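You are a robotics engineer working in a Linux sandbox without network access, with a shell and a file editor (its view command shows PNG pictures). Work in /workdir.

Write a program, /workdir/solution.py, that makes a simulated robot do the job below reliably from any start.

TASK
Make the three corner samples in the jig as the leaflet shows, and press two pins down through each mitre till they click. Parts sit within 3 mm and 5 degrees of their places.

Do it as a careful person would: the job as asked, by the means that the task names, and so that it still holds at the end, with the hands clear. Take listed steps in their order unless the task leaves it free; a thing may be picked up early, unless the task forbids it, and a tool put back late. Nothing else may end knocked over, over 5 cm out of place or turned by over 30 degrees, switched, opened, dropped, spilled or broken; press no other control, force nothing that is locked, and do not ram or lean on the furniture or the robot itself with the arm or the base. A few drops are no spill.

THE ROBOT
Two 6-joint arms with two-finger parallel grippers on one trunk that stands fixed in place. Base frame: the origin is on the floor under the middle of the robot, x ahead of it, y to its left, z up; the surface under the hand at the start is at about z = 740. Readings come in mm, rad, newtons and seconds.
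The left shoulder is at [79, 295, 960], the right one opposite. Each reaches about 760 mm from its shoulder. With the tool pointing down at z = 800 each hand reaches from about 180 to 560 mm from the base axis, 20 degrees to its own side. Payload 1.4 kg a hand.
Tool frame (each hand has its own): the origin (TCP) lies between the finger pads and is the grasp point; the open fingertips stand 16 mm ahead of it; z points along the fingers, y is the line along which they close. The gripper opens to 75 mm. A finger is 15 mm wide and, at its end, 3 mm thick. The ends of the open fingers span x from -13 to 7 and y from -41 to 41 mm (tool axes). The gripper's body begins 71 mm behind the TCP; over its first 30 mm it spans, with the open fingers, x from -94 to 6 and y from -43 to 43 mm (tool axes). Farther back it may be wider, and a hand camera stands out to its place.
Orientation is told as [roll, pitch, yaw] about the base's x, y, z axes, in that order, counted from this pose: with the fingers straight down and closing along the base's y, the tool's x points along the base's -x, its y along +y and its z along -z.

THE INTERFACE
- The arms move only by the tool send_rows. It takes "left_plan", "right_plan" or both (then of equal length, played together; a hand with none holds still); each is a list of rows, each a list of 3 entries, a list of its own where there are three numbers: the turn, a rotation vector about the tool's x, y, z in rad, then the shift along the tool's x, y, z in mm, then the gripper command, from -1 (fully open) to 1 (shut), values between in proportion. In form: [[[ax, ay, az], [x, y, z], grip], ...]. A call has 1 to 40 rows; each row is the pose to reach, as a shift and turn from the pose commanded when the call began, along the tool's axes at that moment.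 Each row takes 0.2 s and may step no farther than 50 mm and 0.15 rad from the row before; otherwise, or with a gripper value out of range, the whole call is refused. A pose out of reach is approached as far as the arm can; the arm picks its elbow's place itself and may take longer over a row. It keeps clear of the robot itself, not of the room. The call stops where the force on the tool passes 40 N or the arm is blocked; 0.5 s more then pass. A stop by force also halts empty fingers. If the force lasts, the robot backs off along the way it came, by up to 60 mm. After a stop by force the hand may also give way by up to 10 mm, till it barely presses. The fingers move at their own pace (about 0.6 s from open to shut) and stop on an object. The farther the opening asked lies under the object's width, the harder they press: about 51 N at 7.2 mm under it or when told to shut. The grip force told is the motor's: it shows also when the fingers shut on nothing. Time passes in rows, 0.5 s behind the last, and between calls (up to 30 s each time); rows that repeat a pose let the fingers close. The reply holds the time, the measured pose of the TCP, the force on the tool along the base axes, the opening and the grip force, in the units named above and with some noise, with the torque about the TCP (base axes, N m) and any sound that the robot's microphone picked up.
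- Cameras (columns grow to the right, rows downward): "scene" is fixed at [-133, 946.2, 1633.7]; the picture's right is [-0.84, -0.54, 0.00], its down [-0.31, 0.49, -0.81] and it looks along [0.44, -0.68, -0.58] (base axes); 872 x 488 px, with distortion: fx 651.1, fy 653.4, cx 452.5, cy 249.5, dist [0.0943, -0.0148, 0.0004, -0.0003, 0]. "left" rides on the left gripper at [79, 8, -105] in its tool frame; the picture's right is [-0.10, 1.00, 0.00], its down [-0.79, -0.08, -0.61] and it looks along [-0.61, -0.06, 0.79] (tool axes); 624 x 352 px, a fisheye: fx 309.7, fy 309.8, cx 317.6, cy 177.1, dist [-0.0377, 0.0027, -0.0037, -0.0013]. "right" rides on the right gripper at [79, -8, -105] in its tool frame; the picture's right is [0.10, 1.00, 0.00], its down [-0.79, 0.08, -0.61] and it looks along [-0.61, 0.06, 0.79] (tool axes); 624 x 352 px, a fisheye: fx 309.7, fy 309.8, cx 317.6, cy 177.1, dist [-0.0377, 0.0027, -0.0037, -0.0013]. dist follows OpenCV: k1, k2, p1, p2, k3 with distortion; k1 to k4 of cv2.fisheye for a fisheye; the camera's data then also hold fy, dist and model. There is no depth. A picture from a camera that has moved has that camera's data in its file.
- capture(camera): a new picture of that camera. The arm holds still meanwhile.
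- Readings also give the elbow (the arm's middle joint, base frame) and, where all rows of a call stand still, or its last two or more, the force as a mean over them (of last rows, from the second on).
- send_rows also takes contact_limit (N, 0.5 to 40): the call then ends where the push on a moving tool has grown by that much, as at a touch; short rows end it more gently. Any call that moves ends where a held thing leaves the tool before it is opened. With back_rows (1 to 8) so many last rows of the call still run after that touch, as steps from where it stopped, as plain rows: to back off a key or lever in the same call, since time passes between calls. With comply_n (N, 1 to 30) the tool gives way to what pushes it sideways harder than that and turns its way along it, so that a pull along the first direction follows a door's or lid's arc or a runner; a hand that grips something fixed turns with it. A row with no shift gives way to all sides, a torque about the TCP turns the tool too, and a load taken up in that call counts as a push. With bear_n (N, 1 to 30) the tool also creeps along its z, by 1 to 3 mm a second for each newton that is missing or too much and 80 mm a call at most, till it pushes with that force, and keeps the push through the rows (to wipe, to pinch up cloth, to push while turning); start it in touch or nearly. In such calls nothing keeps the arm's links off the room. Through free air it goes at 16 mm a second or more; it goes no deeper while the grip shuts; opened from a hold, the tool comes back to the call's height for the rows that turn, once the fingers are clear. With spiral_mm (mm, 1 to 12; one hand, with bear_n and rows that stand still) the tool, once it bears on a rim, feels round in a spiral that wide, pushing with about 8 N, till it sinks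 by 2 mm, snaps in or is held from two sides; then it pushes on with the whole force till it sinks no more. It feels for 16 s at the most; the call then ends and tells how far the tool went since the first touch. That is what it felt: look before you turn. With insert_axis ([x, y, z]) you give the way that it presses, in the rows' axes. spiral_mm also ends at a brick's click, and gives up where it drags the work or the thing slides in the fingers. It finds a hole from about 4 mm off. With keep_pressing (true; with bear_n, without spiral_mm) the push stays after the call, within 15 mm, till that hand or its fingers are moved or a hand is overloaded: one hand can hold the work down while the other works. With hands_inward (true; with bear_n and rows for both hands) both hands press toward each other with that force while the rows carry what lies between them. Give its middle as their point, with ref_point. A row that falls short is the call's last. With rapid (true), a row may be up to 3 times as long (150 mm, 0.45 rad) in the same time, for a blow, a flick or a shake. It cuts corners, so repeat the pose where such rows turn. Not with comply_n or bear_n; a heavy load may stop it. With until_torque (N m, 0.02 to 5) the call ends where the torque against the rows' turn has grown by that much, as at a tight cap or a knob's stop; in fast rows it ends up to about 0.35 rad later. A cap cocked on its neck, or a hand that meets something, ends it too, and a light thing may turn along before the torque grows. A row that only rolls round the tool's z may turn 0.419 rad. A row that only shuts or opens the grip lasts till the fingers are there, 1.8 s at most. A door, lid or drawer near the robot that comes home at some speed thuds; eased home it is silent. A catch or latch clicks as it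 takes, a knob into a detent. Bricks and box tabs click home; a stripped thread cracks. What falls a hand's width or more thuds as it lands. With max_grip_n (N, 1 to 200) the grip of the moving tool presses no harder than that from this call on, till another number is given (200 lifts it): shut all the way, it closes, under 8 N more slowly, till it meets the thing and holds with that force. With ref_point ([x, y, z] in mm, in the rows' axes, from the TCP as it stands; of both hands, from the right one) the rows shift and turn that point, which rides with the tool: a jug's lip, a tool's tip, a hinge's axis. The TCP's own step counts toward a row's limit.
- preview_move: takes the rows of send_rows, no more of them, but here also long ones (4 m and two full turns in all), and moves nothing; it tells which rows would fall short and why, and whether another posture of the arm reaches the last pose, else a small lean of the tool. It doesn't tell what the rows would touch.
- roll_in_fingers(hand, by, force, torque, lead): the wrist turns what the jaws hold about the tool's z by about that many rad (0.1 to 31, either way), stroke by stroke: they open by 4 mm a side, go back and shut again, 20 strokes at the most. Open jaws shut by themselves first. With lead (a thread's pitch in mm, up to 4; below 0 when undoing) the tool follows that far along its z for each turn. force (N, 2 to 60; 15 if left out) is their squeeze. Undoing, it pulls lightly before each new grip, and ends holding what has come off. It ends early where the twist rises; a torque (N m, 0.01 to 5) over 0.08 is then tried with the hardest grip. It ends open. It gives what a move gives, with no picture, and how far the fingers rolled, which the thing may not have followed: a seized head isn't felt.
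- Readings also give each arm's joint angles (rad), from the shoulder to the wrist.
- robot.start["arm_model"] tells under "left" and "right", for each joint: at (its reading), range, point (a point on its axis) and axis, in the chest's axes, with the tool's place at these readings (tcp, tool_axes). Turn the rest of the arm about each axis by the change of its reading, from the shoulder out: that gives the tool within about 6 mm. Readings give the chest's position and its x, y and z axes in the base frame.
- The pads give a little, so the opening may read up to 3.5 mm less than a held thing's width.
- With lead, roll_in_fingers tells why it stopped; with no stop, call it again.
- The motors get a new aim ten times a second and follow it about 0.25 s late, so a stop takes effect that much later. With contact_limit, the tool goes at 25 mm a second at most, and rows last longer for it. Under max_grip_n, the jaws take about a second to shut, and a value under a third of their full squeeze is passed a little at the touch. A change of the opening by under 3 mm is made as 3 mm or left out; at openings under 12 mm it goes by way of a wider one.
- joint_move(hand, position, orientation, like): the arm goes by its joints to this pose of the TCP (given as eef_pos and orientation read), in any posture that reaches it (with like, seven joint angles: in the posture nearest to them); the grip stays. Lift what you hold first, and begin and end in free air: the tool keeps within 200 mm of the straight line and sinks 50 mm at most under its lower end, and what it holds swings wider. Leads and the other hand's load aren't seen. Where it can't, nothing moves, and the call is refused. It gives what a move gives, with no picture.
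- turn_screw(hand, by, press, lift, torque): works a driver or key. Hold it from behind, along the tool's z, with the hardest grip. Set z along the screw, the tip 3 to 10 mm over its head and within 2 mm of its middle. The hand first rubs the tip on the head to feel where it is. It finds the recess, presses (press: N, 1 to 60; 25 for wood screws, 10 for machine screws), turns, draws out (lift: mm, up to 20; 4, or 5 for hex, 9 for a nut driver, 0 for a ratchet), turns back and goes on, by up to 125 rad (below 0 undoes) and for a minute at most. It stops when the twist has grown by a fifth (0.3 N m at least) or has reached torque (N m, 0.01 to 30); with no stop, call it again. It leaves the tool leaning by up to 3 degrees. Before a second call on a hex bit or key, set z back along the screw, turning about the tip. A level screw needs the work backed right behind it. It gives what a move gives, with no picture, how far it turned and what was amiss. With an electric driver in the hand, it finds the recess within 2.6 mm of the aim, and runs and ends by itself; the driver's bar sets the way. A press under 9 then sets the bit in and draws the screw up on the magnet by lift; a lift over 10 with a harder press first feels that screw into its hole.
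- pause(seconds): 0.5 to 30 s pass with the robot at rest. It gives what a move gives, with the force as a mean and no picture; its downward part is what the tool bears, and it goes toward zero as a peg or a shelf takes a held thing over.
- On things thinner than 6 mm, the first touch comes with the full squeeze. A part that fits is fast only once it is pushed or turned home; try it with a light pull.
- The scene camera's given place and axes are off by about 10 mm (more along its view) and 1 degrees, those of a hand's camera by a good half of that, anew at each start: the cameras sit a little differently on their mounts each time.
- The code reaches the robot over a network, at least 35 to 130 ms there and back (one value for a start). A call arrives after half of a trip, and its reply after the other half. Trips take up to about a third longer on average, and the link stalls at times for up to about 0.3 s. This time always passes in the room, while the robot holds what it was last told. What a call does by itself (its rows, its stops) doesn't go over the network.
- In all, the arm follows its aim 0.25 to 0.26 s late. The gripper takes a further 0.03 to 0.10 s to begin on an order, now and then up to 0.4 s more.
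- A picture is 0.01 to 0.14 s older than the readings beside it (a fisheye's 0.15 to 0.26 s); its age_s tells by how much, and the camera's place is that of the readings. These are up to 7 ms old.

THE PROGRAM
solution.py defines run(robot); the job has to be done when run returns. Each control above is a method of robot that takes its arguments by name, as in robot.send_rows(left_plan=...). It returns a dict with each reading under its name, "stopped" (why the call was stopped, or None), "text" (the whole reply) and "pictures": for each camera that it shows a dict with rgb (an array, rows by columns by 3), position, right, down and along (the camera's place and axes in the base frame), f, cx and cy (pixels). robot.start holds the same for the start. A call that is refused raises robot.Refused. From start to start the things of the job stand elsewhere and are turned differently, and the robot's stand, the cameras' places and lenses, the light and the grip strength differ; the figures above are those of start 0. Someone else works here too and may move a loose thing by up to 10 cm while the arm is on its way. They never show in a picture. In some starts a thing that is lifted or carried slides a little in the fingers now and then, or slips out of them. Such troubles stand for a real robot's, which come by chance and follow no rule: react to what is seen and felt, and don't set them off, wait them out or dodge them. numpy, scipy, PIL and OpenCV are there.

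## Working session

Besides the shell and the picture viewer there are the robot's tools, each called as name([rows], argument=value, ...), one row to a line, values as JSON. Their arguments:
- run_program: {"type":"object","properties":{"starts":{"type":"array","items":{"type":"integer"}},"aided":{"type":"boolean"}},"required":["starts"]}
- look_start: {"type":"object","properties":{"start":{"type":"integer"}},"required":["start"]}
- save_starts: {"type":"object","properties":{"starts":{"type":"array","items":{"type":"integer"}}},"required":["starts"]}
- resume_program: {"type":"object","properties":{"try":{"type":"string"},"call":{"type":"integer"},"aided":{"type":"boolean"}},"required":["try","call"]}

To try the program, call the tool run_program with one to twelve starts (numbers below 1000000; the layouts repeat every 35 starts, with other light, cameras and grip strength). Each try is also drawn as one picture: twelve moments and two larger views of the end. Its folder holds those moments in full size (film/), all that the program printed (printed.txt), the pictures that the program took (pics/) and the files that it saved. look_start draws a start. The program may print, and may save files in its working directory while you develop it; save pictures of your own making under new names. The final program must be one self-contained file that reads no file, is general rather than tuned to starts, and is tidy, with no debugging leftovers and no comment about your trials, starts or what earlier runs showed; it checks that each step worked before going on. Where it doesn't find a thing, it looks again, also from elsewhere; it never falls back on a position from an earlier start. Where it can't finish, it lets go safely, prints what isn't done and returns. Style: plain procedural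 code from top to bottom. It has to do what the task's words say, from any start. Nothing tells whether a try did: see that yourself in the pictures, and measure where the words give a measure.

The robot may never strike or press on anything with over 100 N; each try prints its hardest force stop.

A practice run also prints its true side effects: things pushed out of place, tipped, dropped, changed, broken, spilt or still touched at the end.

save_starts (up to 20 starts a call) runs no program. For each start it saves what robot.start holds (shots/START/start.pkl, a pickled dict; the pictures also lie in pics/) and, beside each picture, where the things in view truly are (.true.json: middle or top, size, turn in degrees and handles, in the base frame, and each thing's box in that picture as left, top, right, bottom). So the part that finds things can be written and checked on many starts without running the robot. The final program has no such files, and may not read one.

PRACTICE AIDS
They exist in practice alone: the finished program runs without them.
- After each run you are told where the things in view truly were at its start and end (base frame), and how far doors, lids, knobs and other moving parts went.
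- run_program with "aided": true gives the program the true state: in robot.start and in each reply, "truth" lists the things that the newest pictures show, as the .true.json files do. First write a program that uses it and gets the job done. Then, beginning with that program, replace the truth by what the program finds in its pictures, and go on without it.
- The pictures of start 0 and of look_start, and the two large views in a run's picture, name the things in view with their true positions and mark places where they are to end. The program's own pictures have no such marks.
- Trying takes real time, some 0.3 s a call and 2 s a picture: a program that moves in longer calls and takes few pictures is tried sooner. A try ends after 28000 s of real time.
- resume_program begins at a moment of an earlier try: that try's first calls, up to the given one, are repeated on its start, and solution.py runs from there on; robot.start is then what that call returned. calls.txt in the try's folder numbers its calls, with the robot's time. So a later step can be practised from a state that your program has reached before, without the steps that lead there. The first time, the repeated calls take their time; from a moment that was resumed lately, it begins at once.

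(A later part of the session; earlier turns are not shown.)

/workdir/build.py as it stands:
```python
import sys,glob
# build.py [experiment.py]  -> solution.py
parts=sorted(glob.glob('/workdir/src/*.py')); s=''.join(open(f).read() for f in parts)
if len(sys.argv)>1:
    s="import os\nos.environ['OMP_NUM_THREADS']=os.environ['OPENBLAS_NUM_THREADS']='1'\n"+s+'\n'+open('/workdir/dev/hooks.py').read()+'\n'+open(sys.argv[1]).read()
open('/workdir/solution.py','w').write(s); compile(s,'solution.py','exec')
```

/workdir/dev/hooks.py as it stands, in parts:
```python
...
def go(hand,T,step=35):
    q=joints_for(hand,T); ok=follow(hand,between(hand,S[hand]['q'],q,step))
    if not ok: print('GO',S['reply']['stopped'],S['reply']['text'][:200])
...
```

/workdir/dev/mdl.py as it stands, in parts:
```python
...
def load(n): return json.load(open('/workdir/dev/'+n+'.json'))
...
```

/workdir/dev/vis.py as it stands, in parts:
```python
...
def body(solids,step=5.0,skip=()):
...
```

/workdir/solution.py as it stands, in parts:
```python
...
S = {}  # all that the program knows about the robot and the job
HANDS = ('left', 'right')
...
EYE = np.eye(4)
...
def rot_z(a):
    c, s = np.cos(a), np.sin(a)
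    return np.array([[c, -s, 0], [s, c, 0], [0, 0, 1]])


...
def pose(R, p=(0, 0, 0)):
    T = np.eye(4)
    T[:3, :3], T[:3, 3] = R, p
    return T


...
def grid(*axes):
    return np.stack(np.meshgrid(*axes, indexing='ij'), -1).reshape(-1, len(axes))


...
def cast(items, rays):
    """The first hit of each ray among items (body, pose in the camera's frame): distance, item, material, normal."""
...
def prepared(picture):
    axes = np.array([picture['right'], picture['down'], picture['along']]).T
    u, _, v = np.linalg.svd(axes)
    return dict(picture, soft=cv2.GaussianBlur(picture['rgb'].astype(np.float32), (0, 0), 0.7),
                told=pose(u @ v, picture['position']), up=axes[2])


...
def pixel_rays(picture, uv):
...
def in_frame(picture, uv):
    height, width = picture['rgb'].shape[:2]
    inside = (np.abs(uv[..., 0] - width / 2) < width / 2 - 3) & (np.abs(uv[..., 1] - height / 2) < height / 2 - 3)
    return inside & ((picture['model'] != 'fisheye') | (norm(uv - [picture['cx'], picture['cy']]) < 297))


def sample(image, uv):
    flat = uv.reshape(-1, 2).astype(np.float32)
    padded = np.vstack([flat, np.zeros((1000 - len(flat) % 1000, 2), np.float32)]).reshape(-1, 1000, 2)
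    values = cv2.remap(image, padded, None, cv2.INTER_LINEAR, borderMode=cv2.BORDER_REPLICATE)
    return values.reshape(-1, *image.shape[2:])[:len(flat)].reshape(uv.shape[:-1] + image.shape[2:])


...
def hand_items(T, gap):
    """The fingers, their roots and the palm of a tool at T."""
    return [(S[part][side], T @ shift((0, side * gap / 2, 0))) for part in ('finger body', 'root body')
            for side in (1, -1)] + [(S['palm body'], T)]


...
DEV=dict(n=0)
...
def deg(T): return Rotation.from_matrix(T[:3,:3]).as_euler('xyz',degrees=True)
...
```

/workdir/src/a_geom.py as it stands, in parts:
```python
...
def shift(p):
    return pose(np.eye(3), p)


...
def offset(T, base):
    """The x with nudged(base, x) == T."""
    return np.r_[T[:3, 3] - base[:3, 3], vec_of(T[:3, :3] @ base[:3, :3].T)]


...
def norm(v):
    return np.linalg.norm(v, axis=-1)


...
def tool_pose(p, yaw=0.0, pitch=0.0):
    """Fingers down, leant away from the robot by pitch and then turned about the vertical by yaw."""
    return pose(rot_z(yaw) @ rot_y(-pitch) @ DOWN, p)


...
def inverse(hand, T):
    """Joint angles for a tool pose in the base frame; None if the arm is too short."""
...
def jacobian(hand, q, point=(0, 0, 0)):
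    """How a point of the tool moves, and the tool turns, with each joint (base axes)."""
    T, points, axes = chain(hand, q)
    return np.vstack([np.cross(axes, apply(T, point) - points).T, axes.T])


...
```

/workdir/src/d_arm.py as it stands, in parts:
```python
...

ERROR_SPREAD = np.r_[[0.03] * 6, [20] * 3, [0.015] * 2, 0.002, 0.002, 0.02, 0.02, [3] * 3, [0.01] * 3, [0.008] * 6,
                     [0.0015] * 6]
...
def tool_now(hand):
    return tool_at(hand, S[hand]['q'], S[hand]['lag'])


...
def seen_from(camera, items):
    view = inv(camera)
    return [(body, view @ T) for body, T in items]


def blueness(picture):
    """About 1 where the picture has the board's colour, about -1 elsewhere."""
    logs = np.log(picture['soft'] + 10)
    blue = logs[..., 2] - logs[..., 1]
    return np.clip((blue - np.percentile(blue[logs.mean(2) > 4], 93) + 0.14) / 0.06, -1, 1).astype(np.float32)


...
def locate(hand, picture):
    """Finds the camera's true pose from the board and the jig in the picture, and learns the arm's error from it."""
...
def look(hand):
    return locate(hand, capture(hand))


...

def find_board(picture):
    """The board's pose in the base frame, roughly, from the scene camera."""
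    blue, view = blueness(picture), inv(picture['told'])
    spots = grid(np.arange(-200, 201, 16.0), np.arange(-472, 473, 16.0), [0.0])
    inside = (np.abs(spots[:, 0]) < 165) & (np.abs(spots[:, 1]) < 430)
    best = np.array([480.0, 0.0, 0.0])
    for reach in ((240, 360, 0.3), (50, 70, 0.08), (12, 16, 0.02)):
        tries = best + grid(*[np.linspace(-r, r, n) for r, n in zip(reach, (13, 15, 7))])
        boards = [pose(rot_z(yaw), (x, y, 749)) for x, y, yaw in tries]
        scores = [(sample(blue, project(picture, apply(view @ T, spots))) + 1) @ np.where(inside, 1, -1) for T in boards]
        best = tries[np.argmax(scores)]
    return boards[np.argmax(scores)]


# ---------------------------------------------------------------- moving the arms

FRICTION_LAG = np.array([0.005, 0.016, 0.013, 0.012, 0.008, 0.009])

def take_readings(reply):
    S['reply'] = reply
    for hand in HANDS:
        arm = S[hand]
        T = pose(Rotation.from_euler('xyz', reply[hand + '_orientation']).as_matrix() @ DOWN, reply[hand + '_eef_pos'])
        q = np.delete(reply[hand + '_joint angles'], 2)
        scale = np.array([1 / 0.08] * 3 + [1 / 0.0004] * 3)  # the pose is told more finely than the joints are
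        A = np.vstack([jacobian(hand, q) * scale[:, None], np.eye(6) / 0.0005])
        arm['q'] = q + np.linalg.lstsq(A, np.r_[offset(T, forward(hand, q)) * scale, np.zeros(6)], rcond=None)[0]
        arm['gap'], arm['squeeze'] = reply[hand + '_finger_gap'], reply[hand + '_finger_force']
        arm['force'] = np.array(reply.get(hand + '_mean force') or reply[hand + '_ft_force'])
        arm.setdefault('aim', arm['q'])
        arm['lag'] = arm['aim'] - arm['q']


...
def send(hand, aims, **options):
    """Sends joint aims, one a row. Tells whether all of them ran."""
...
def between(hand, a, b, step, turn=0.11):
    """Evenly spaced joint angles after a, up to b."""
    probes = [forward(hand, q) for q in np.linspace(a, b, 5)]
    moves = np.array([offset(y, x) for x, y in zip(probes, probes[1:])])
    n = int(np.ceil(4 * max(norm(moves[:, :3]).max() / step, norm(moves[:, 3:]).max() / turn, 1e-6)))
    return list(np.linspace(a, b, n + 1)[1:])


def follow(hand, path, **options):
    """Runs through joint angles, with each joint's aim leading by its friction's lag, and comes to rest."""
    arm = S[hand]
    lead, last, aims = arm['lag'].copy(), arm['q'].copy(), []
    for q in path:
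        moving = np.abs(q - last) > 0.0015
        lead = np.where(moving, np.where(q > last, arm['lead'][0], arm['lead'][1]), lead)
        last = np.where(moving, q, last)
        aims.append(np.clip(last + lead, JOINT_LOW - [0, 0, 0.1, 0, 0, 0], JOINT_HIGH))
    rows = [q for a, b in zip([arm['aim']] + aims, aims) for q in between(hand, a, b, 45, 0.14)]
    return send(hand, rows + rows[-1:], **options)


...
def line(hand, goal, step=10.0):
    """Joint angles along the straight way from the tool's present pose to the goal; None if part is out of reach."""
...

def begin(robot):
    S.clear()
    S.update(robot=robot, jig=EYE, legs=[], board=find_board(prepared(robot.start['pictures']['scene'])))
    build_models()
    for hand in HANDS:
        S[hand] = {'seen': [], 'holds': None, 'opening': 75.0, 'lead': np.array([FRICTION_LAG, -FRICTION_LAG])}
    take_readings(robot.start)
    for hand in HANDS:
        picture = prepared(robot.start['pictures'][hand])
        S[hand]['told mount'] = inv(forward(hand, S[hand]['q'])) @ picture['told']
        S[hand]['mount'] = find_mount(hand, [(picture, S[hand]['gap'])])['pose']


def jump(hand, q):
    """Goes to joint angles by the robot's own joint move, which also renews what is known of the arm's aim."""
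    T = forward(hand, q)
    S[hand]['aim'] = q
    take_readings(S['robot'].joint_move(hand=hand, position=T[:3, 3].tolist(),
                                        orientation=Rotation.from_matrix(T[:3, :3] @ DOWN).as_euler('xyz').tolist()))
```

View /workdir/v/a.png

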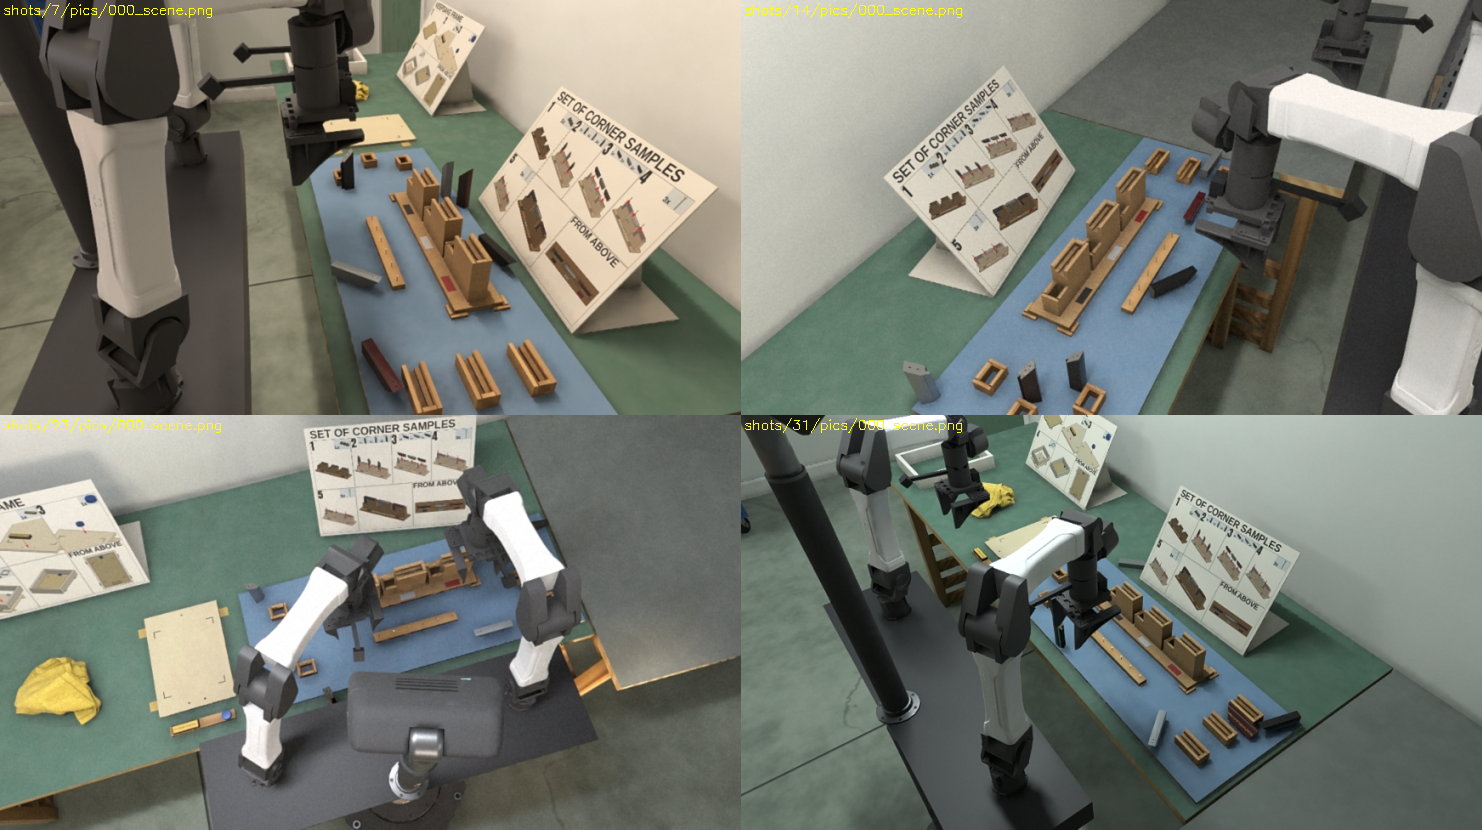

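```bash
cd /workdir; python - <<'E'
s=open('src/d_arm.py').read()
a=s.index('def find_board'); b=s.index('# ---------------------------------------------------------------- moving')
s=s[:a]+'''def find_board(pictures):
    """The board's pose in the base frame, roughly, from where the hands' cameras see its blue and its wood."""
    spots, seen = [], []
    for hand, picture in pictures.items():
        uv = grid(np.arange(6, 620, 9.0), np.arange(4, 350, 9.0))
        rays = pixel_rays(picture, uv)
        down = rays @ picture['told'][:3, :3].T
        use = in_frame(picture, uv) & (down[:, 2] < -0.35)
        use &= cast(seen_from(S[hand]['mount'], hand_items(EYE, S[hand]['gap'])), rays)[1] < 0
        eye = picture['told'][:3, 3]
        spots.append((eye + down[use] * (755 - eye[2]) / down[use, 2:])[:, :2])
        logs = np.log(sample(picture['soft'], uv[use]) + 10)
        seen.append(np.c_[sample(blueness(picture), uv[use]), np.clip((logs[:, 0] - logs[:, 2] - 0.3) / 0.15, 0, 1)])
    spots, seen = np.vstack(spots), np.vstack(seen)
    cells = grid(np.arange(-500, 501, 5.0), np.arange(-700, 701, 5.0), [3.0])
    wood = np.any([((cells > low) & (cells < high)).all(1) for body in (S['board body'], S['jig body'])
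                   for low, high in zip(body['low'], body['high'])], 0)
    blue = (np.abs(cells[:, :2]) < [165, 430]).all(1) & ~wood
    behind_jig = (np.abs(cells[:, :2] - [160, 0]) < [60, 230]).all(1)
    due = np.c_[np.where(blue, 1, -1), np.where(wood, 3, -3 * blue)] * ~behind_jig[:, None]
    due = cv2.GaussianBlur(due.reshape(201, 281, 2).astype(np.float32), (0, 0), 1.5)
    best = np.array([480.0, 0.0, 0.0])
    for reach, counts in (((220, 360, 0.3), (23, 31, 7)), ((24, 30, 0.06), (7, 7, 7))):
        tries = best + grid(*[np.linspace(-r, r, n) for r, n in zip(reach, counts)])
        scores = [(sample(due, (((spots - (x, y)) @ rot_z(yaw)[:2, :2] + (500, 700)) / 5)[:, ::-1]) * seen).sum()
                  for x, y, yaw in tries]
        best = tries[np.argmax(scores)]
    return pose(rot_z(best[2]), (best[0], best[1], 749))


'''+s[b:]
s=s.replace(", board=find_board(prepared(robot.start['pictures']['scene'])))",")")
s=s.replace("""    for hand in HANDS:
        picture = prepared(robot.start['pictures'][hand])
""","""    pictures = {hand: prepared(robot.start['pictures'][hand]) for hand in HANDS}
    for hand, picture in pictures.items():
""").replace("""S[hand]['gap'])])['pose']
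""","""S[hand]['gap'])])['pose']
    S['board'] = find_board(pictures)
""")
open('src/d_arm.py','w').write(s)
E
python build.py exp/e1.py; cat > t12.py <<'E'
from solution import *
import json,glob
class R: pass
DEV['v']=0; os.chdir('tmp')
for f in sorted(glob.glob('../shots/*/start.pkl')):
    s=f.split('/')[2]
    b=[x for g in glob.glob(f'../shots/{s}/pics/*.true.json') for x in json.load(open(g))['things'] if x['name'].startswith('corner sample job')][0]['centre']
    r=R(); r.start=pickle.load(open(f,'rb')); begin(r); print(s,(S['board'][:2,3]-b[:2]).round(),'%.1f'%deg(S['board'])[2],*['%.2f'%locate(h,prepared(r.start['pictures'][h]))['fit']['score'] for h in HANDS],end='; ')
E
python t12.py
```

```text
0 [ -8. -20.] -1.1 0.67 0.47; 1 [-20.   0.] -2.3 0.48 0.61; 10 [ -8. -10.] -1.1 0.55 0.62; 1001 [-8. 12.] 3.4 0.52 0.54; 1002 [ 0. -4.] 0.0 0.59 0.62; 11 [-10.  -6.] 0.0 0.55 0.55; 12 [ 0. -2.] -2.3 0.54 0.55; 13 [-10.   4.] 0.0 0.51 0.57; 14 [  0. -10.] 2.3 0.54 0.57; 15 [ 0. 32.] 0.0 0.66 0.63; 16 [2. 4.] 2.3 0.56 0.49; 17 [-2. -2.] 1.1 0.65 0.62; 18 [-30.  16.] -2.3 0.44 0.49; 19 [ 0. -4.] -1.1 0.59 0.61; 2 [ -2. -14.] 3.4 0.57 0.57; 20 [ 2. 12.] -2.3 0.61 0.52; 21 [-8.  2.] 3.4 0.64 0.57; 22 [0. 0.] 0.0 0.55 0.63; 23 [  8. -12.] 2.3 0.55 0.60; 24 [-18.  -2.] 0.0 0.65 0.60; 25 [ 0. 16.] -2.3 0.62 0.59; 26 [2. 6.] 1.1 0.52 0.55; 27 [ -2. -26.] 0.0 0.66 0.52; 28 [0. 6.] -3.4 0.60 0.65; 29 [10. -6.] -2.3 0.62 0.51; 3 [ 10. -12.] 2.3 0.52 0.58; 30 [-10.  12.] 2.3 0.57 0.60; 31 [  2. -14.] -1.1 0.55 0.45; 32 [-8.  6.] 0.0 0.62 0.62; 33 [-8.  8.] 0.0 0.66 0.59; 34 [18. -6.] 2.3 0.61 0.50; 35 [ -8. -10.] -1.1 0.56 0.67; 36 [ 0. 20.] 2.3 0.48 0.58; 37 [-2. -4.] 3.4 0.59 0.52; 38 [-2. -8.] 2.3 0.49 0.47; 4 [ 2. -6.] 0.0 0.61 0.60; 43 [8. 4.] 1.1 0.59 0.56; 5 [-2.  4.] 0.0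 0.57 0.55; 50 [ 0. 18.] 1.1 0.62 0.60; 5000 [-10.  12.] 2.3 0.52 0.62; 56 [-12.  12.] 3.4 0.58 0.57; 6 [ 2. -8.] 0.0 0.51 0.55; Traceback (most recent call last):
  File "/workdir/t12.py", line 7, in <module>
    b=[x for g in glob.glob(f'../shots/{s}/pics/*.true.json') for x in json.load(open(g))['things'] if x['name'].startswith('corner sample job')][0]['centre']
      ~~~~~~~~~~~~~~~~~~~~~~~~~~~~~~~~~~~~~~~~~~~~~~~~~~~~~~~~~~~~~~~~~~~~~~~~~~~~~~~~~~~~~~~~~~~~~~~~~~~~~~~~~~~~~~~~~~~~~~~~~~~~~~~~~~~~~~~~~~~^^^
IndexError: list index out of range
```

```bash
cd /workdir; sed -i 's/np.r_\[\[0.03\] \* 6, \[20\] \* 3/np.r_[0.05, [0.03] * 5, 30, 30, 10/' src/d_arm.py; python build.py exp/e1.py
```

```text
(no output)
```

run_program(starts=[12])

```text
start 12: the program ran to its end; ended at 84 s after 67 calls; force stops 0; side effects: none; picture: runs/010_start12/film.png
truly, at the start (base frame, mm): upright sample leg middle [538.0, 242.0, 799.0], turned -17.0 degrees; lying sample leg middle [709.0, -327.0, 764.0], turned -77.0 degrees; upright sample leg middle [568.0, 84.0, 799.0], turned 64.0 degrees; lying sample leg middle [444.0, -26.0, 764.0], turned 179.0 degrees; upright sample leg middle [428.0, 106.0, 799.0], turned -90.0 degrees; lying sample leg middle [552.0, -224.0, 764.0], turned -84.0 degrees; corner sample job board middle [580.0, -32.0, 757.0], turned -90.0 degrees; keepsake button middle [433.0, 488.0, 750.0], turned -90.0 degrees; pinning jig middle [640.0, -32.0, 798.0], turned -90.0 degrees
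truly, at the end (base frame, mm): upright sample leg middle [538.0, 242.0, 799.0], turned -17.0 degrees; lying sample leg middle [709.0, -326.0, 764.0], turned -77.0 degrees; upright sample leg middle [568.0, 84.0, 799.0], turned 64.0 degrees; lying sample leg middle [444.0, -26.0, 764.0], turned 179.0 degrees; upright sample leg middle [428.0, 106.0, 799.0], turned -90.0 degrees; lying sample leg middle [552.0, -224.0, 764.0], turned -84.0 degrees; pinning jig middle [640.0, -32.0, 798.0], turned -90.0 degrees; corner sample job board middle [580.0, -32.0, 757.0], turned -90.0 degrees; leaflet middle [905.0, 34.0, 873.0], turned -85.0 degrees; keepsake button middle [433.0, 488.0, 750.0], turned -90.0 degrees
 -88.6   4.3   7.4] 
50 [-110.6 -220.8   14.4] [-3.8 -0.3 18.5] [   1.4   96.3   25.3 -112.2    4.4    7.4] 
60 [-110.3 -220.8   13.9] [-4.6 -0.8 22.9] [   1.3  113.3   33.8 -142.5    4.     7.3] 
  pic 8 r 0.55 424 [-0.2  0.1  2.5] [-0.1 -0.9  0.2] 0.0s
40 [-110.4 -220.9   15. ] [-0.3  0.1 16.5] [  1.5  69.1  35.5 -99.9   4.    7.4] 
20 [-110.4 -220.9   15.9] [ 1.4 -0.1  8.7] [  1.8  28.8  29.  -52.1   5.1   7.7] 
0 [-110.7 -220.5   17.1] [2.4 0.4 0.8] [ 1.1 -7.5 15.6 -2.2  5.   7.3] 
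  pic 9 r 0.53 335 [ 1.8 -0.3  1.3] [ -0.9 -10.3  -0.5] 0.1s
40 [-3.7 -0.6 -3.5 -3.2 14.6  4.8] [ 1.2  0.7  6.1  6.2 -1.8 -4.8] [  3.3  15.3  -1.4 -18.2  -6.2  -4.2]
30 [-1.  -0.6 -1.  -0.9 -1.8 -4.5] [  1.6  -2.8  11.3 -10.4   3.7   1.8] [ 2.8 18.8  1.7 -1.6  4.3  7.2]
20 [ 0.5 -0.6 -0.3  1.3 -1.5  5. ] [-3.4  1.5 -1.4 -4.  -5.6 -3.9] [ -1.7  14.5 -10.5  -8.   -2.4  -5.1]
17 [-0.8  0.1 -1.7  0.8  1.1 -3.7] [ 2.2  1.2  5.5 -5.9  2.1  2.9] [ 2.8 14.8  7.5 -6.1  5.9  6.1]
14 [ 0.8 -1.2 -0.6 -3.5 -0.7  2.6] [-3.   3.5 -4.8 -1.6 -0.  -4.7] [ -2.   12.5  -8.2 -10.4  -8.   -4.3]
12 [-0.2  0.8 -0.8  4.3 -3.7 -3.3] [  2.4  -0.9   8.3 -10.9  -0.4   5.1] [ 2.6 12.6  4.7 -1.1 -7.6  3.9]
10 [-0.7 -0.3 -1.6 -2.4  5.3  4.4] [-2.1  3.3 -3.1  5.3 -1.5 -4.2] [-2.9 12.7 -9.9  6.7 -6.5 -4.8]
40 [ 0.2  0.7 -1.8  2.8  0.5  2.1] [ 2.   4.3 -1.  -2.6 -3.4 -0.6] [  3.  -20.3 -12.   14.6  -4.3   8.4]
10 [-0.7 -1.5 -1.3  2.   5.3 -5.8] [-3.7  2.6 -1.1  3.4  0.2  2.9] [ -1.4  13.4  14.1 -15.4   7.8   4.5]
  pic 10 r 0.32 248 [0. 0. 0.] [0. 0. 0.] 0.5s
10 [  40.7 -241.5   17. ] [-0.5  0.   1.8] [ -1.5  17.1  15.2 -15.3   6.9   4.5] 
15 [  42.  -241.3   16.5] [-0.5 -0.   2.4] [ -1.6  26.4  13.6 -15.3   7.4   4.6] 
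20 [  43.8 -241.    16. ] [-1.9 -0.   4. ] [ -1.6  35.   13.4 -15.1   7.8   4.7] 
25 [  46.4 -241.    16. ] [-2.1  0.1  4.5] [ -1.7  43.7  12.2 -10.    6.3   3.9] 
30 [  48.6 -240.7   15.3] [-4.3 -0.3  7.2] [-2.  50.7 13.  -8.1  6.1  3.9] 
  pic 11 r 0.23 200 [0. 0. 0.] [0. 0. 0.] 0.5s
40 [  54.4 -240.5   15. ] [-6.3  0.1  9.2] [-1.6 66.3 11.2  3.1  7.3  5. ] 
50 [  68.5 -239.3   14.2] [-5.3  0.   9.6] [-1.9 64.5 16.6 63.6  6.5  4. ] 
60 [  80.1 -238.8   13.4] [-1.3  0.1  7.6] [ -1.7  63.9  27.8 101.7   6.7   4.2] 
  pic 12 r 0.18 137 [0. 0. 0.] [0. 0. 0.] 0.5s
40 [  75.2 -239.4   15. ] [1.5 0.3 4.8] [ -1.4  25.2  35.3 108.6   5.5   3.8] 
20 [  61.6 -240.2   16.2] [ 2.4 -0.   2. ] [-1.5  4.9 27.7 74.8  6.2  4.4] 
0 [  48.1 -241.6   17.5] [ 2.4 -0.   0.2] [ -0.8 -15.1  14.4  49.6   6.8   4.9]
```

```bash
cd /workdir; cat $(ls -d runs/* | tail -1)/printed.txt
```

```text
[580. -34. 749.] [ 0.   0.  -2.3]
  pic 1 r 0.61 904 [-8.7  2.8  1.3] [ 33.7  -3.7 -83.6] 0.6s
  pic 2 r 0.64 800 [-2.9 -0.8 -1.5] [-4.6  4.2 -0.5] 0.5s
  pic 3 r 0.60 403 [-1.6  3.2 -0.1] [7.2 4.5 8.8] 0.1s
  pic 4 r 0.60 841 [-0.2  0.5  0. ] [ 0.3  0.1 -1.5] 0.1s
[ 0.2  0.   0.   0.  -0.   0. ] 0.5197243758359846
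  pic 5 r 0.60 630 [-0.1  0.3 -0.3] [-0.9  1.8 -0.4] 0.1s
40 [-2.4 -0.9 -3.4  2.   8.6 -2.7] [-3.   3.6  9.3 -4.6 -3.2  0.1] [-1.5 12.4  3.7 -7.4 -4.5  8.9]
30 [-2.9 -0.1 -1.9 -0.3 12.3 -0.6] [ 0.9  4.1  2.9  5.3 -1.   0.6] [  2.8  11.9  10.1 -17.3   7.5   8.3]
20 [-5.  -0.5 -3.5 -0.8 18.6 -0.7] [ 0.5  4.9  9.5  4.3 -1.2  0.3] [  3.2  11.1   3.5 -16.3   7.7   8.5]
17 [ 2.2  0.9  0.8 -0.1 -4.7 -2.5] [ 2.   2.7 -9.6  1.9  0.9  3.9] [  1.7   8.2  -3.4 -13.9   5.7   4.9]
14 [-0.4 -1.9 -2.2 -2.4  0.3  1.1] [-3.4  2.2  5.6 -7.3  2.5 -4.1] [-1.6 13.8  7.4 -4.7  4.  -4.9]
12 [-0.5  0.7  0.8  0.3  5.9 -2.1] [ 1.9  2.8 -7.7 10.8 -1.2  3.1] [ 3.1  9.6 -5.3  1.2 -6.8  5.9]
10 [ 0.5 -0.1  0.2  4.4 -2.5  1.1] [-2.4 -1.6  1.7 -3.2 -4.4 -2.7] [-2.6 10.6 11.3 -8.8 -3.6 -6.3]
40 [ 1.   0.4 -0.   2.2 -4.2 -0.8] [ 1.  -0.4  0.1 -4.1 -1.5  0.7] [  3.5 -15.6 -13.1  16.1   9.5   7.5]
10 [-1.4  0.6 -1.3 -4.   5.5  2.3] [3.5 3.  1.1 1.8 3.5 0.8] [  0.9  13.   11.9 -13.8   4.5   7.1]
  pic 6 r 0.54 485 [ 0.5 -1.3  0.3] [ 1.2 -0.9 -3.6] 0.1s
10 [-110.4 -220.5   16.4] [-0.2 -0.3  4. ] [  0.9  14.8  14.8 -17.9   4.1   7.1] 
15 [-110.4 -220.5   16.2] [-0.2 -0.4  6. ] [  0.9  24.6  17.5 -30.3   4.1   7.1] 
20 [-110.4 -220.5   15.9] [-0.8 -0.7  7.5] [  0.9  33.8  20.2 -42.7   4.1   7.1] 
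25 [-110.7 -220.1   15.7] [-1.  -0.7  9.1] [  0.3  44.5  21.1 -54.7   4.3   6.7] 
30 [-110.7 -220.1   15.5] [-1.6 -0.9 10.9] [  0.3  54.7  22.5 -66.5   4.3   6.7] 
  pic 7 r 0.56 423 [ 0.  -0.6  0.9] [ 0.2 -1.1 -0.7] 0.1s
40 [-110.6 -220.9   14.9] [-2.3 -0.5 14.5] [  1.5  75.6  23.7 -88.6   4.3   7.4] 
50 [-110.6 -220.8   14.4] [-3.8 -0.3 18.5] [   1.4   96.3   25.3 -112.2    4.4    7.4] 
60 [-110.3 -220.8   13.9] [-4.6 -0.8 22.9] [   1.3  113.3   33.8 -142.5    4.     7.3] 
  pic 8 r 0.55 424 [-0.2  0.1  2.5] [-0.1 -0.9  0.2] 0.0s
40 [-110.4 -220.9   15. ] [-0.3  0.1 16.5] [  1.5  69.1  35.5 -99.9   4.    7.4] 
20 [-110.4 -220.9   15.9] [ 1.4 -0.1  8.7] [  1.8  28.8  29.  -52.1   5.1   7.7] 
0 [-110.7 -220.5   17.1] [2.4 0.4 0.8] [ 1.1 -7.5 15.6 -2.2  5.   7.3] 
  pic 9 r 0.53 335 [ 1.8 -0.3  1.3] [ -0.9 -10.3  -0.5] 0.1s
40 [-3.7 -0.6 -3.5 -3.2 14.6  4.8] [ 1.2  0.7  6.1  6.2 -1.8 -4.8] [  3.3  15.3  -1.4 -18.2  -6.2  -4.2]
30 [-1.  -0.6 -1.  -0.9 -1.8 -4.5] [  1.6  -2.8  11.3 -10.4   3.7   1.8] [ 2.8 18.8  1.7 -1.6  4.3  7.2]
20 [ 0.5 -0.6 -0.3  1.3 -1.5  5. ] [-3.4  1.5 -1.4 -4.  -5.6 -3.9] [ -1.7  14.5 -10.5  -8.   -2.4  -5.1]
17 [-0.8  0.1 -1.7  0.8  1.1 -3.7] [ 2.2  1.2  5.5 -5.9  2.1  2.9] [ 2.8 14.8  7.5 -6.1  5.9  6.1]
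14 [ 0.8 -1.2 -0.6 -3.5 -0.7  2.6] [-3.   3.5 -4.8 -1.6 -0.  -4.7] [ -2.   12.5  -8.2 -10.4  -8.   -4.3]
12 [-0.2  0.8 -0.8  4.3 -3.7 -3.3] [  2.4  -0.9   8.3 -10.9  -0.4   5.1] [ 2.6 12.6  4.7 -1.1 -7.6  3.9]
10 [-0.7 -0.3 -1.6 -2.4  5.3  4.4] [-2.1  3.3 -3.1  5.3 -1.5 -4.2] [-2.9 12.7 -9.9  6.7 -6.5 -4.8]
40 [ 0.2  0.7 -1.8  2.8  0.5  2.1] [ 2.   4.3 -1.  -2.6 -3.4 -0.6] [  3.  -20.3 -12.   14.6  -4.3   8.4]
10 [-0.7 -1.5 -1.3  2.   5.3 -5.8] [-3.7  2.6 -1.1  3.4  0.2  2.9] [ -1.4  13.4  14.1 -15.4   7.8   4.5]
  pic 10 r 0.32 248 [0. 0. 0.] [0. 0. 0.] 0.5s
10 [  40.7 -241.5   17. ] [-0.5  0.   1.8] [ -1.5  17.1  15.2 -15.3   6.9   4.5] 
15 [  42.  -241.3   16.5] [-0.5 -0.   2.4] [ -1.6  26.4  13.6 -15.3   7.4   4.6] 
20 [  43.8 -241.    16. ] [-1.9 -0.   4. ] [ -1.6  35.   13.4 -15.1   7.8   4.7] 
25 [  46.4 -241.    16. ] [-2.1  0.1  4.5] [ -1.7  43.7  12.2 -10.    6.3   3.9] 
30 [  48.6 -240.7   15.3] [-4.3 -0.3  7.2] [-2.  50.7 13.  -8.1  6.1  3.9] 
  pic 11 r 0.23 200 [0. 0. 0.] [0. 0. 0.] 0.5s
40 [  54.4 -240.5   15. ] [-6.3  0.1  9.2] [-1.6 66.3 11.2  3.1  7.3  5. ] 
50 [  68.5 -239.3   14.2] [-5.3  0.   9.6] [-1.9 64.5 16.6 63.6  6.5  4. ] 
60 [  80.1 -238.8   13.4] [-1.3  0.1  7.6] [ -1.7  63.9  27.8 101.7   6.7   4.2] 
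  pic 12 r 0.18 137 [0. 0. 0.] [0. 0. 0.] 0.5s
40 [  75.2 -239.4   15. ] [1.5 0.3 4.8] [ -1.4  25.2  35.3 108.6   5.5   3.8] 
20 [  61.6 -240.2   16.2] [ 2.4 -0.   2. ] [-1.5  4.9 27.7 74.8  6.2  4.4] 
0 [  48.1 -241.6   17.5] [ 2.4 -0.   0.2] [ -0.8 -15.1  14.4  49.6   6.8   4.9] 
```

```bash
cd /workdir; cat >> dev/hooks.py <<'E'
_print=print
def print(*a,**k):
    with open('log.txt','a') as f: _print(*a,**k,file=f)
E
cat > L <<'E'
#!/bin/bash
# L [run prefix] : log of a run (default: the last)
d=$(ls -d /workdir/runs/${1}* | tail -1); cat $d/log.txt; tail -n 12 $d/printed.txt
E
chmod +x L; cat > exp/e2.py <<'E'
def run(robot):
    begin(robot); h='right'; a=S[h]; log=[]
    jump(h,inverse(h,tool_pose([560,-200,900],0,0.5)))
    for j in (0,1,2,3,4):
        st=[1.5,4,4,3,2][j]*1e-3; base=a['aim'].copy(); q0=a['q'].copy(); out=[]
        for k in list(range(1,10))+list(range(8,-10,-1))+list(range(-8,1)):
            q=base.copy(); q[j]+=k*st; send(h,[q]); out.append(np.r_[k*st+base[j]-q0[j],a['q']-q0]*1e3)
        out=np.array(out); print('joint',j); print(out[:,0]); print(out[:,1+j]); print('others',np.ptp(out[:,1:],axis=0))
    # decaying wiggle
    rng=np.random.default_rng(0); base=a['q'].copy()
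    for amp,n in ((1.6,8),(1.6,8),(1.6,8),(1.4,14),(1.4,14),(1.4,14),(2,20),(2,20),(2,20)):
        q=base+rng.normal(0,0.01,6); send(h,[q+FRICTION_LAG*amp*(1-k/n*0.75)*(-1)**k for k in range(n) for _ in (0,1)]+[q]*2); print(amp,n,a['lag']*1e3)
E
python build.py exp/e2.py
```

```text
(no output)
```

run_program(starts=[12])

```text
start 12: the program crashed; ended at 175 s after 188 calls; force stops 0; side effects: none; picture: runs/011_start12/film.png
truly, at the start (base frame, mm): upright sample leg middle [538.0, 242.0, 799.0], turned -17.0 degrees; lying sample leg middle [709.0, -327.0, 764.0], turned -77.0 degrees; upright sample leg middle [568.0, 84.0, 799.0], turned 64.0 degrees; lying sample leg middle [444.0, -26.0, 764.0], turned 179.0 degrees; upright sample leg middle [428.0, 106.0, 799.0], turned -90.0 degrees; lying sample leg middle [552.0, -224.0, 764.0], turned -84.0 degrees; corner sample job board middle [580.0, -32.0, 757.0], turned -90.0 degrees; keepsake button middle [433.0, 488.0, 750.0], turned -90.0 degrees; pinning jig middle [640.0, -32.0, 798.0], turned -90.0 degrees
truly, at the end (base frame, mm): upright sample leg middle [538.0, 242.0, 799.0], turned -17.0 degrees; lying sample leg middle [709.0, -327.0, 764.0], turned -77.0 degrees; upright sample leg middle [568.0, 84.0, 799.0], turned 64.0 degrees; lying sample leg middle [444.0, -26.0, 764.0], turned 179.0 degrees; upright sample leg middle [428.0, 106.0, 799.0], turned -90.0 degrees; lying sample leg middle [552.0, -224.0, 764.0], turned -84.0 degrees; corner pin middle [520.0, 68.0, 761.0], turned -90.0 degrees; corner pin middle [520.0, 28.0, 761.0], turned -90.0 degrees; corner pin middle [520.0, -12.0, 761.0], turned -90.0 degrees; corner pin middle [520.0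, -52.0, 761.0], turned -90.0 degrees; corner pin middle [520.0, -92.0, 761.0], turned -90.0 degrees; corner pin middle [520.0, -132.0, 761.0], turned -90.0 degrees; pinning jig middle [640.0, -32.0, 798.0], turned -90.0 degrees; corner sample job board middle [580.0, -32.0, 757.0], turned -90.0 degrees; leaflet middle [905.0, 34.0, 873.0], turned -85.0 degrees; keepsake button middle [433.0, 488.0, 750.0], turned -90.0 degrees
Traceback (most recent call last):
  File "solution.py", line 788, in run
    q=base+rng.normal(0,0.01,6); send(h,[q+FRICTION_LAG*amp*(1-k/n*0.75)*(-1)**k for k in range(n) for _ in (0,1)]+[q]*2); print(amp,n,a['lag']*1e3)
                                 ~~~~^^^^^^^^^^^^^^^^^^^^^^^^^^^^^^^^^^^^^^^^^^^^^^^^^^^^^^^^^^^^^^^^^^^^^^^^^^^^^^^^^^^^
  File "solution.py", line 689, in send
    reply = S['robot'].send_rows(**{hand + '_plan': rows_for(hand, part)}, **options)
Refused: row 3 steps farther than a row can; nothing moved
```

```bash
cd /workdir; ./L | sed 's/  */ /g'
```

```text
joint 0
[ -6.7 -5.2 -3.7 -2.2 -0.7 0.8 2.3 3.8 5.3 3.8 2.3 0.8 -0.7 -2.2 -3.7 -5.2 -6.7 -8.2 -9.7 -11.2 -12.7 -14.2 -15.7 -17.2 -18.7 -20.2 -21.7 -20.2 -18.7 -17.2 -15.7 -14.2 -12.7
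 -11.2 -9.7 -8.2]
[ -2.6 -2.9 -2.3 -1.7 -1.7 -0.4 0.5 2.6 2.9 1. -0.1 0.1 -1.3 -2.2 -3.5 -4.4 -4.6 -5.2 -7.4 -11.2 -12.1 -15. -15. -15.6 -18.4 -18.5 -20.5 -20.6 -20.3 -19.8 -19.8 -18.9 -17.6
 -17.4 -15.8 -15.4]
others [23.5 6.3 4.1 9.4 6. 4.8]
joint 1
[ 13.8 17.8 21.8 25.8 29.8 33.8 37.8 41.8 45.8 41.8 37.8 33.8 29.8 25.8 21.8 17.8 13.8 9.8 5.8 1.8 -2.2 -6.2 -10.2 -14.2 -18.2 -22.2 -26.2 -22.2 -18.2 -14.2 -10.2 -6.2 -2.2
 1.8 5.8 9.8]
[ 0.3 4.9 5.4 7.1 18.3 18.3 23.1 22.9 27.8 33.1 32.1 32.4 31.9 32.1 31.6 31.3 30.6 30.4 26.1 23.2 12.5 12.5 8.9 5.5 1.1 0.2 -7.6 -8.6 -8.4 -8.2 -8.3 -8. -7.1 -7.6 -6.5 -6.3]
others [ 3.1 41.7 6.6 7. 2.9 1.6]
joint 2
[ -0.8 3.2 7.2 11.2 15.2 19.2 23.2 27.2 31.2 27.2 23.2 19.2 15.2 11.2 7.2 3.2 -0.8 -4.8 -8.8 -12.8 -16.8 -20.8 -24.8 -28.8 -32.8 -36.8 -40.8 -36.8 -32.8 -28.8 -24.8 -20.8 -16.8
 -12.8 -8.8 -4.8]
[ -0.6 1.7 1.9 6.8 10.2 15.7 18.7 22.7 24.3 24.3 23.9 24. 24.1 20.8 19.4 11.6 11.7 -2.2 -2.2 -4.3 -14.4 -13.9 -17.8 -20.7 -23.2 -26.7 -30.4 -29.6 -29.1 -26.6 -26.4 -26.4 -25.2
 -21.2 -14.5 -8.7]
others [ 4. 7.5 54.7 6. 3.2 2.4]
joint 3
[ 5.4 8.4 11.4 14.4 17.4 20.4 23.4 26.4 29.4 26.4 23.4 20.4 17.4 14.4 11.4 8.4 5.4 2.4 -0.6 -3.6 -6.6 -9.6 -12.6 -15.6 -18.6 -21.6 -24.6 -21.6 -18.6 -15.6 -12.6 -9.6 -6.6
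 -3.6 -0.6 2.4]
[ -0.5 -0.4 6. 5.2 10.5 9.6 10.8 10.5 25. 25. 18.9 19.6 20. 19.3 19.5 10.2 11.2 11.3 2.2 2.2 2. -2.6 -1.8 -10. -10.3 -15.1 -14. -15.8 -15.3 -15.3 -13.1 -13.1 -14.
 -14. -12.7 -3.7]
others [ 5.2 3.2 5.9 40.8 4.2 1.5]
joint 4
[ 5.2 7.2 9.2 11.2 13.2 15.2 17.2 19.2 21.2 19.2 17.2 15.2 13.2 11.2 9.2 7.2 5.2 3.2 1.2 -0.8 -2.8 -4.8 -6.8 -8.8 -10.8 -12.8 -14.8 -12.8 -10.8 -8.8 -6.8 -4.8 -2.8
 -0.8 1.2 3.2]
[ 2.1 2.1 6.4 5.5 5.5 5.5 10.4 9.8 9.8 9.8 9.8 9.8 9.5 8.9 8.9 7.5 7.5 8.8 8.4 -1.1 -0.8 -0.8 -0.8 -0.8 -6.6 -5.9 -5.9 -5.9 -6.8 -6.8 -6.7 -4.8 -4.8 -4.8 -0.1 0.2]
others [ 3.1 1.5 2.6 3.4 17.1 2.4]
1.6 8 [ 3.7 -2.8 -2.4 1.7 3. 6.2]
1.6 8 [ 5.8 -5.6 -5. 1.8 2. 3.3]
1.6 8 [ 4. -8.1 1.1 -0.3 2.7 5.7]
1.4 14 [ 3.2 -1.3 -3.4 -0.4 2.8 3.6]
1.4 14 [ 5. -3. -3.1 3.8 1.8 4.3]
1.4 14 [ 5.5 -3.6 1.9 -0.3 4.4 4.2]
 File "solution.py", line 788, in run
 q=base+rng.normal(0,0.01,6); send(h,[q+FRICTION_LAG*amp*(1-k/n*0.75)*(-1)**k for k in range(n) for _ in (0,1)]+[q]*2); print(amp,n,a['lag']*1e3)
 ~~~~^^^^^^^^^^^^^^^^^^^^^^^^^^^^^^^^^^^^^^^^^^^^^^^^^^^^^^^^^^^^^^^^^^^^^^^^^^^^^^^^^^^^
 File "solution.py", line 689, in send
 reply = S['robot'].send_rows(**{hand + '_plan': rows_for(hand, part)}, **options)
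 ~~~~~~~~~~~~^^
Refused: row 3 steps farther than a row can; nothing moved
```

```bash
cd /workdir; python - <<'E'
s=open('src/d_arm.py').read()
s=s.replace("FRICTION_LAG = np.array([0.005, 0.016, 0.013, 0.012, 0.008, 0.009])","""STIFFNESS = np.array([80.0, 80.0, 80.0, 11.0, 11.0, 11.0])  # N m per rad
SLIDING_LAG = np.array([0.0028, 0.014, 0.009, 0.009, 0.005, 0.006])  # a joint comes to rest this far behind its aim
LEAST_SLIP = np.array([0.0012, 0.005, 0.003, 0.005, 0.003, 0.003])
SLIP_SPREAD = np.array([0.0012, 0.003, 0.0025, 0.004, 0.002, 0.002])""")
s=s.replace("lead = np.where(moving, np.where(q > last, arm['lead'][0], arm['lead'][1]), lead)","lead = np.where(moving, np.sign(q - last) * SLIDING_LAG, lead)")
s=s.replace(", 'lead': np.array([FRICTION_LAG, -FRICTION_LAG])","")
s=s.replace("def begin(robot):",'''def settle(hand, goal, point=(0, 0, 0), within=(0.8, 1.5, 0.015), tries=12):
    """Brings a point of the tool to where it is with the tool at goal, within (across, in height, in turn).

    The joints stick and slip, so each try moves only those that promise most and leaves the others at ease.
    """
    arm, urge = S[hand], np.zeros(6)
    scale = 1 / np.repeat(within, (2, 1, 3))
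    choices = grid(*[(False, True)] * 6)[1:]
    for attempt in range(tries + 1):
        miss = offset(goal @ shift(point), tool_now(hand) @ shift(point)) * scale
        if max(norm(miss[:2]), abs(miss[2]), norm(miss[3:])) < 1 or attempt == tries:
            break
        J = np.kron(np.eye(2), S['board'][:3, :3].T) @ jacobian(hand, arm['q'], point) * scale[:, None]
        steps = np.linalg.solve((J.T @ J) * choices[:, None] * choices[..., None] + np.eye(6), ((J.T @ miss) * choices)[..., None])[..., 0]
        steps = np.sign(steps) * np.maximum(np.abs(steps), LEAST_SLIP) * choices
        step = steps[np.argmin(norm(miss - steps @ J.T) ** 2 + choices @ (norm(J.T) * SLIP_SPREAD) ** 2)]
        before = arm['q']
        urge = np.where(urge * step > 0, urge, 0)
        send(hand, between(hand, arm['aim'], before + step + np.sign(step) * SLIDING_LAG + urge, 45, 0.14))
        urge = np.where((arm['q'] - before) * step < 0.35 * step ** 2, urge + np.sign(step) * 0.6 * LEAST_SLIP, 0)
    return attempt < tries, attempt


def begin(robot):''')
open('src/d_arm.py','w').write(s)
E
cat > exp/e3.py <<'E'
def run(robot):
    begin(robot); h='right'; a=S[h]; rng=np.random.default_rng(1); DEV['v']=0
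    jump(h,inverse(h,tool_pose([300,-330,1000])))
    for p,yaw,pt in (((-130,-250,220),0,0),((-80,-150,200),0.8,0.3),((-60,-330,190),-0.8,0.3),((-110,-200,150),0.3,0)):
        go(h,tool_pose(p,yaw,pt)); look(h)
    _send=send; log=[]
    def snd(hand,aims,**o):
        q=a['q']; l=a['lag']; r=_send(hand,aims,**o); log.append((q,l,a['q'],a['aim'],len(aims))); return r
    run.__globals__['send']=snd
    for p,yaw,pt in (((-120,-90,160),0,0),((60,-90,160),0,0.65)):
        T=tool_pose(p,yaw,pt); go(h,T); look(h)
        for k in range(9):
            G=shift(rng.normal(0,6,3))@T; follow(h,line(h,G)); e0=offset(tool_now(h),G); ok,n=settle(h,G,(0,0,25),(0.5,1.0,0.02),15); e=offset(tool_now(h)@shift((0,0,25)),G@shift((0,0,25)))
            send(h,[a['q']]*2); e2=offset(tool_now(h)@shift((0,0,25)),G@shift((0,0,25))); pic=look(h); e3=offset(pic['tool']@shift((0,0,25)),G@shift((0,0,25)))
            print(e0[:3],n,e[:3],'eased',e2[:3],'seen',e3[:3],'%.2f'%pic['fit']['score'])
    pickle.dump(log,open('log.pkl','wb'))
E
python build.py exp/e3.py
```

```text
(no output)
```

run_program(starts=[12])

```text
start 12: the program crashed; ended at 108 s after 126 calls; force stops 0; side effects: none; picture: runs/012_start12/film.png
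truly, at the start (base frame, mm): upright sample leg middle [538.0, 242.0, 799.0], turned -17.0 degrees; lying sample leg middle [709.0, -327.0, 764.0], turned -77.0 degrees; upright sample leg middle [568.0, 84.0, 799.0], turned 64.0 degrees; lying sample leg middle [444.0, -26.0, 764.0], turned 179.0 degrees; upright sample leg middle [428.0, 106.0, 799.0], turned -90.0 degrees; lying sample leg middle [552.0, -224.0, 764.0], turned -84.0 degrees; corner sample job board middle [580.0, -32.0, 757.0], turned -90.0 degrees; keepsake button middle [433.0, 488.0, 750.0], turned -90.0 degrees; pinning jig middle [640.0, -32.0, 798.0], turned -90.0 degrees
truly, at the end (base frame, mm): upright sample leg middle [538.0, 242.0, 799.0], turned -17.0 degrees; lying sample leg middle [709.0, -327.0, 764.0], turned -77.0 degrees; upright sample leg middle [568.0, 84.0, 799.0], turned 64.0 degrees; lying sample leg middle [444.0, -26.0, 764.0], turned 179.0 degrees; upright sample leg middle [428.0, 106.0, 799.0], turned -90.0 degrees; lying sample leg middle [552.0, -224.0, 764.0], turned -84.0 degrees; pinning jig middle [640.0, -32.0, 798.0], turned -90.0 degrees; corner sample job board middle [580.0, -32.0, 757.0], turned -90.0 degrees; leaflet middle [905.0, 34.0, 873.0], turned -85.0 degrees; keepsake button middle [433.0, 488.0, 750.0], turned -90.0 degrees
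Traceback (most recent call last):
  File "solution.py", line 815, in run
    G=shift(rng.normal(0,6,3))@T; follow(h,line(h,G)); e0=offset(tool_now(h),G); ok,n=settle(h,G,(0,0,25),(0.5,1.0,0.02),15); e=offset(tool_now(h)@shift((0,0,25)),G@shift((0,0,25)))
                                  ~~~~~~^^^^^^^^^^^^^
  File "solution.py", line 713, in follow
    for q in path:
             ^^^^
TypeError: 'NoneType' object is not iterable
```

```bash
cd /workdir; ./L | sed 's/  */ /g'
```

```text
[-0. -1.9 0.4] 1 [-0.2 0.3 1. ] eased [0. 0.3 0.8] seen [-0.4 0.4 0.7] 0.62
[-0.9 -1. -3.7] 11 [ 0.4 0.1 -0.2] eased [ 0.5 -0.6 0. ] seen [-0.3 0.4 -0.3] 0.61
[-0.5 0.6 1.6] 5 [-0.2 -0.4 -0.6] eased [-0.4 -0.6 -0.7] seen [-0.3 0.1 -0.5] 0.61
[-0.5 0.7 1.9] 5 [-0.3 -0.3 0.4] eased [0.1 0.3 0.5] seen [0. 0.8 0.6] 0.62
[-1.2 -0.9 -4. ] 14 [-0. -0.3 -0.6] eased [ 0.3 0. -0.6] seen [ 0.1 0.2 -0.7] 0.61
[-0.4 0.2 1.2] 3 [-0. -0.1 0.7] eased [-0.6 -0.1 0.5] seen [-0.5 0. 0.6] 0.61
[-1. -1.1 -4.1] 15 [-0.3 -0.1 -0.2] eased [0.2 0.1 0.1] seen [ 0.6 -0.6 0. ] 0.61
[-0. -0.8 0.7] 5 [-0.1 -0.2 -0. ] eased [-0.3 -0. -0.2] seen [-0.7 0.1 -0.2] 0.62
[-2.1 1.5 -3. ] 9 [ 0.4 -0. 0.3] eased [0.5 0.1 0.4] seen [0.8 0.3 0.8] 0.62
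[ -3. -1.9 -12.7] 15 [-0.4 1.1 -1.5] eased [0.9 1. 1.9] seen [ 1.1 -0.8 2.1] 0.60
Traceback (most recent call last):
 File "solution.py", line 815, in run
 G=shift(rng.normal(0,6,3))@T; follow(h,line(h,G)); e0=offset(tool_now(h),G); ok,n=settle(h,G,(0,0,25),(0.5,1.0,0.02),15); e=offset(tool_now(h)@shift((0,0,25)),G@shift((0,0,25)))
 ~~~~~~^^^^^^^^^^^^^
 File "solution.py", line 713, in follow
 for q in path:
 ^^^^
TypeError: 'NoneType' object is not iterable
```

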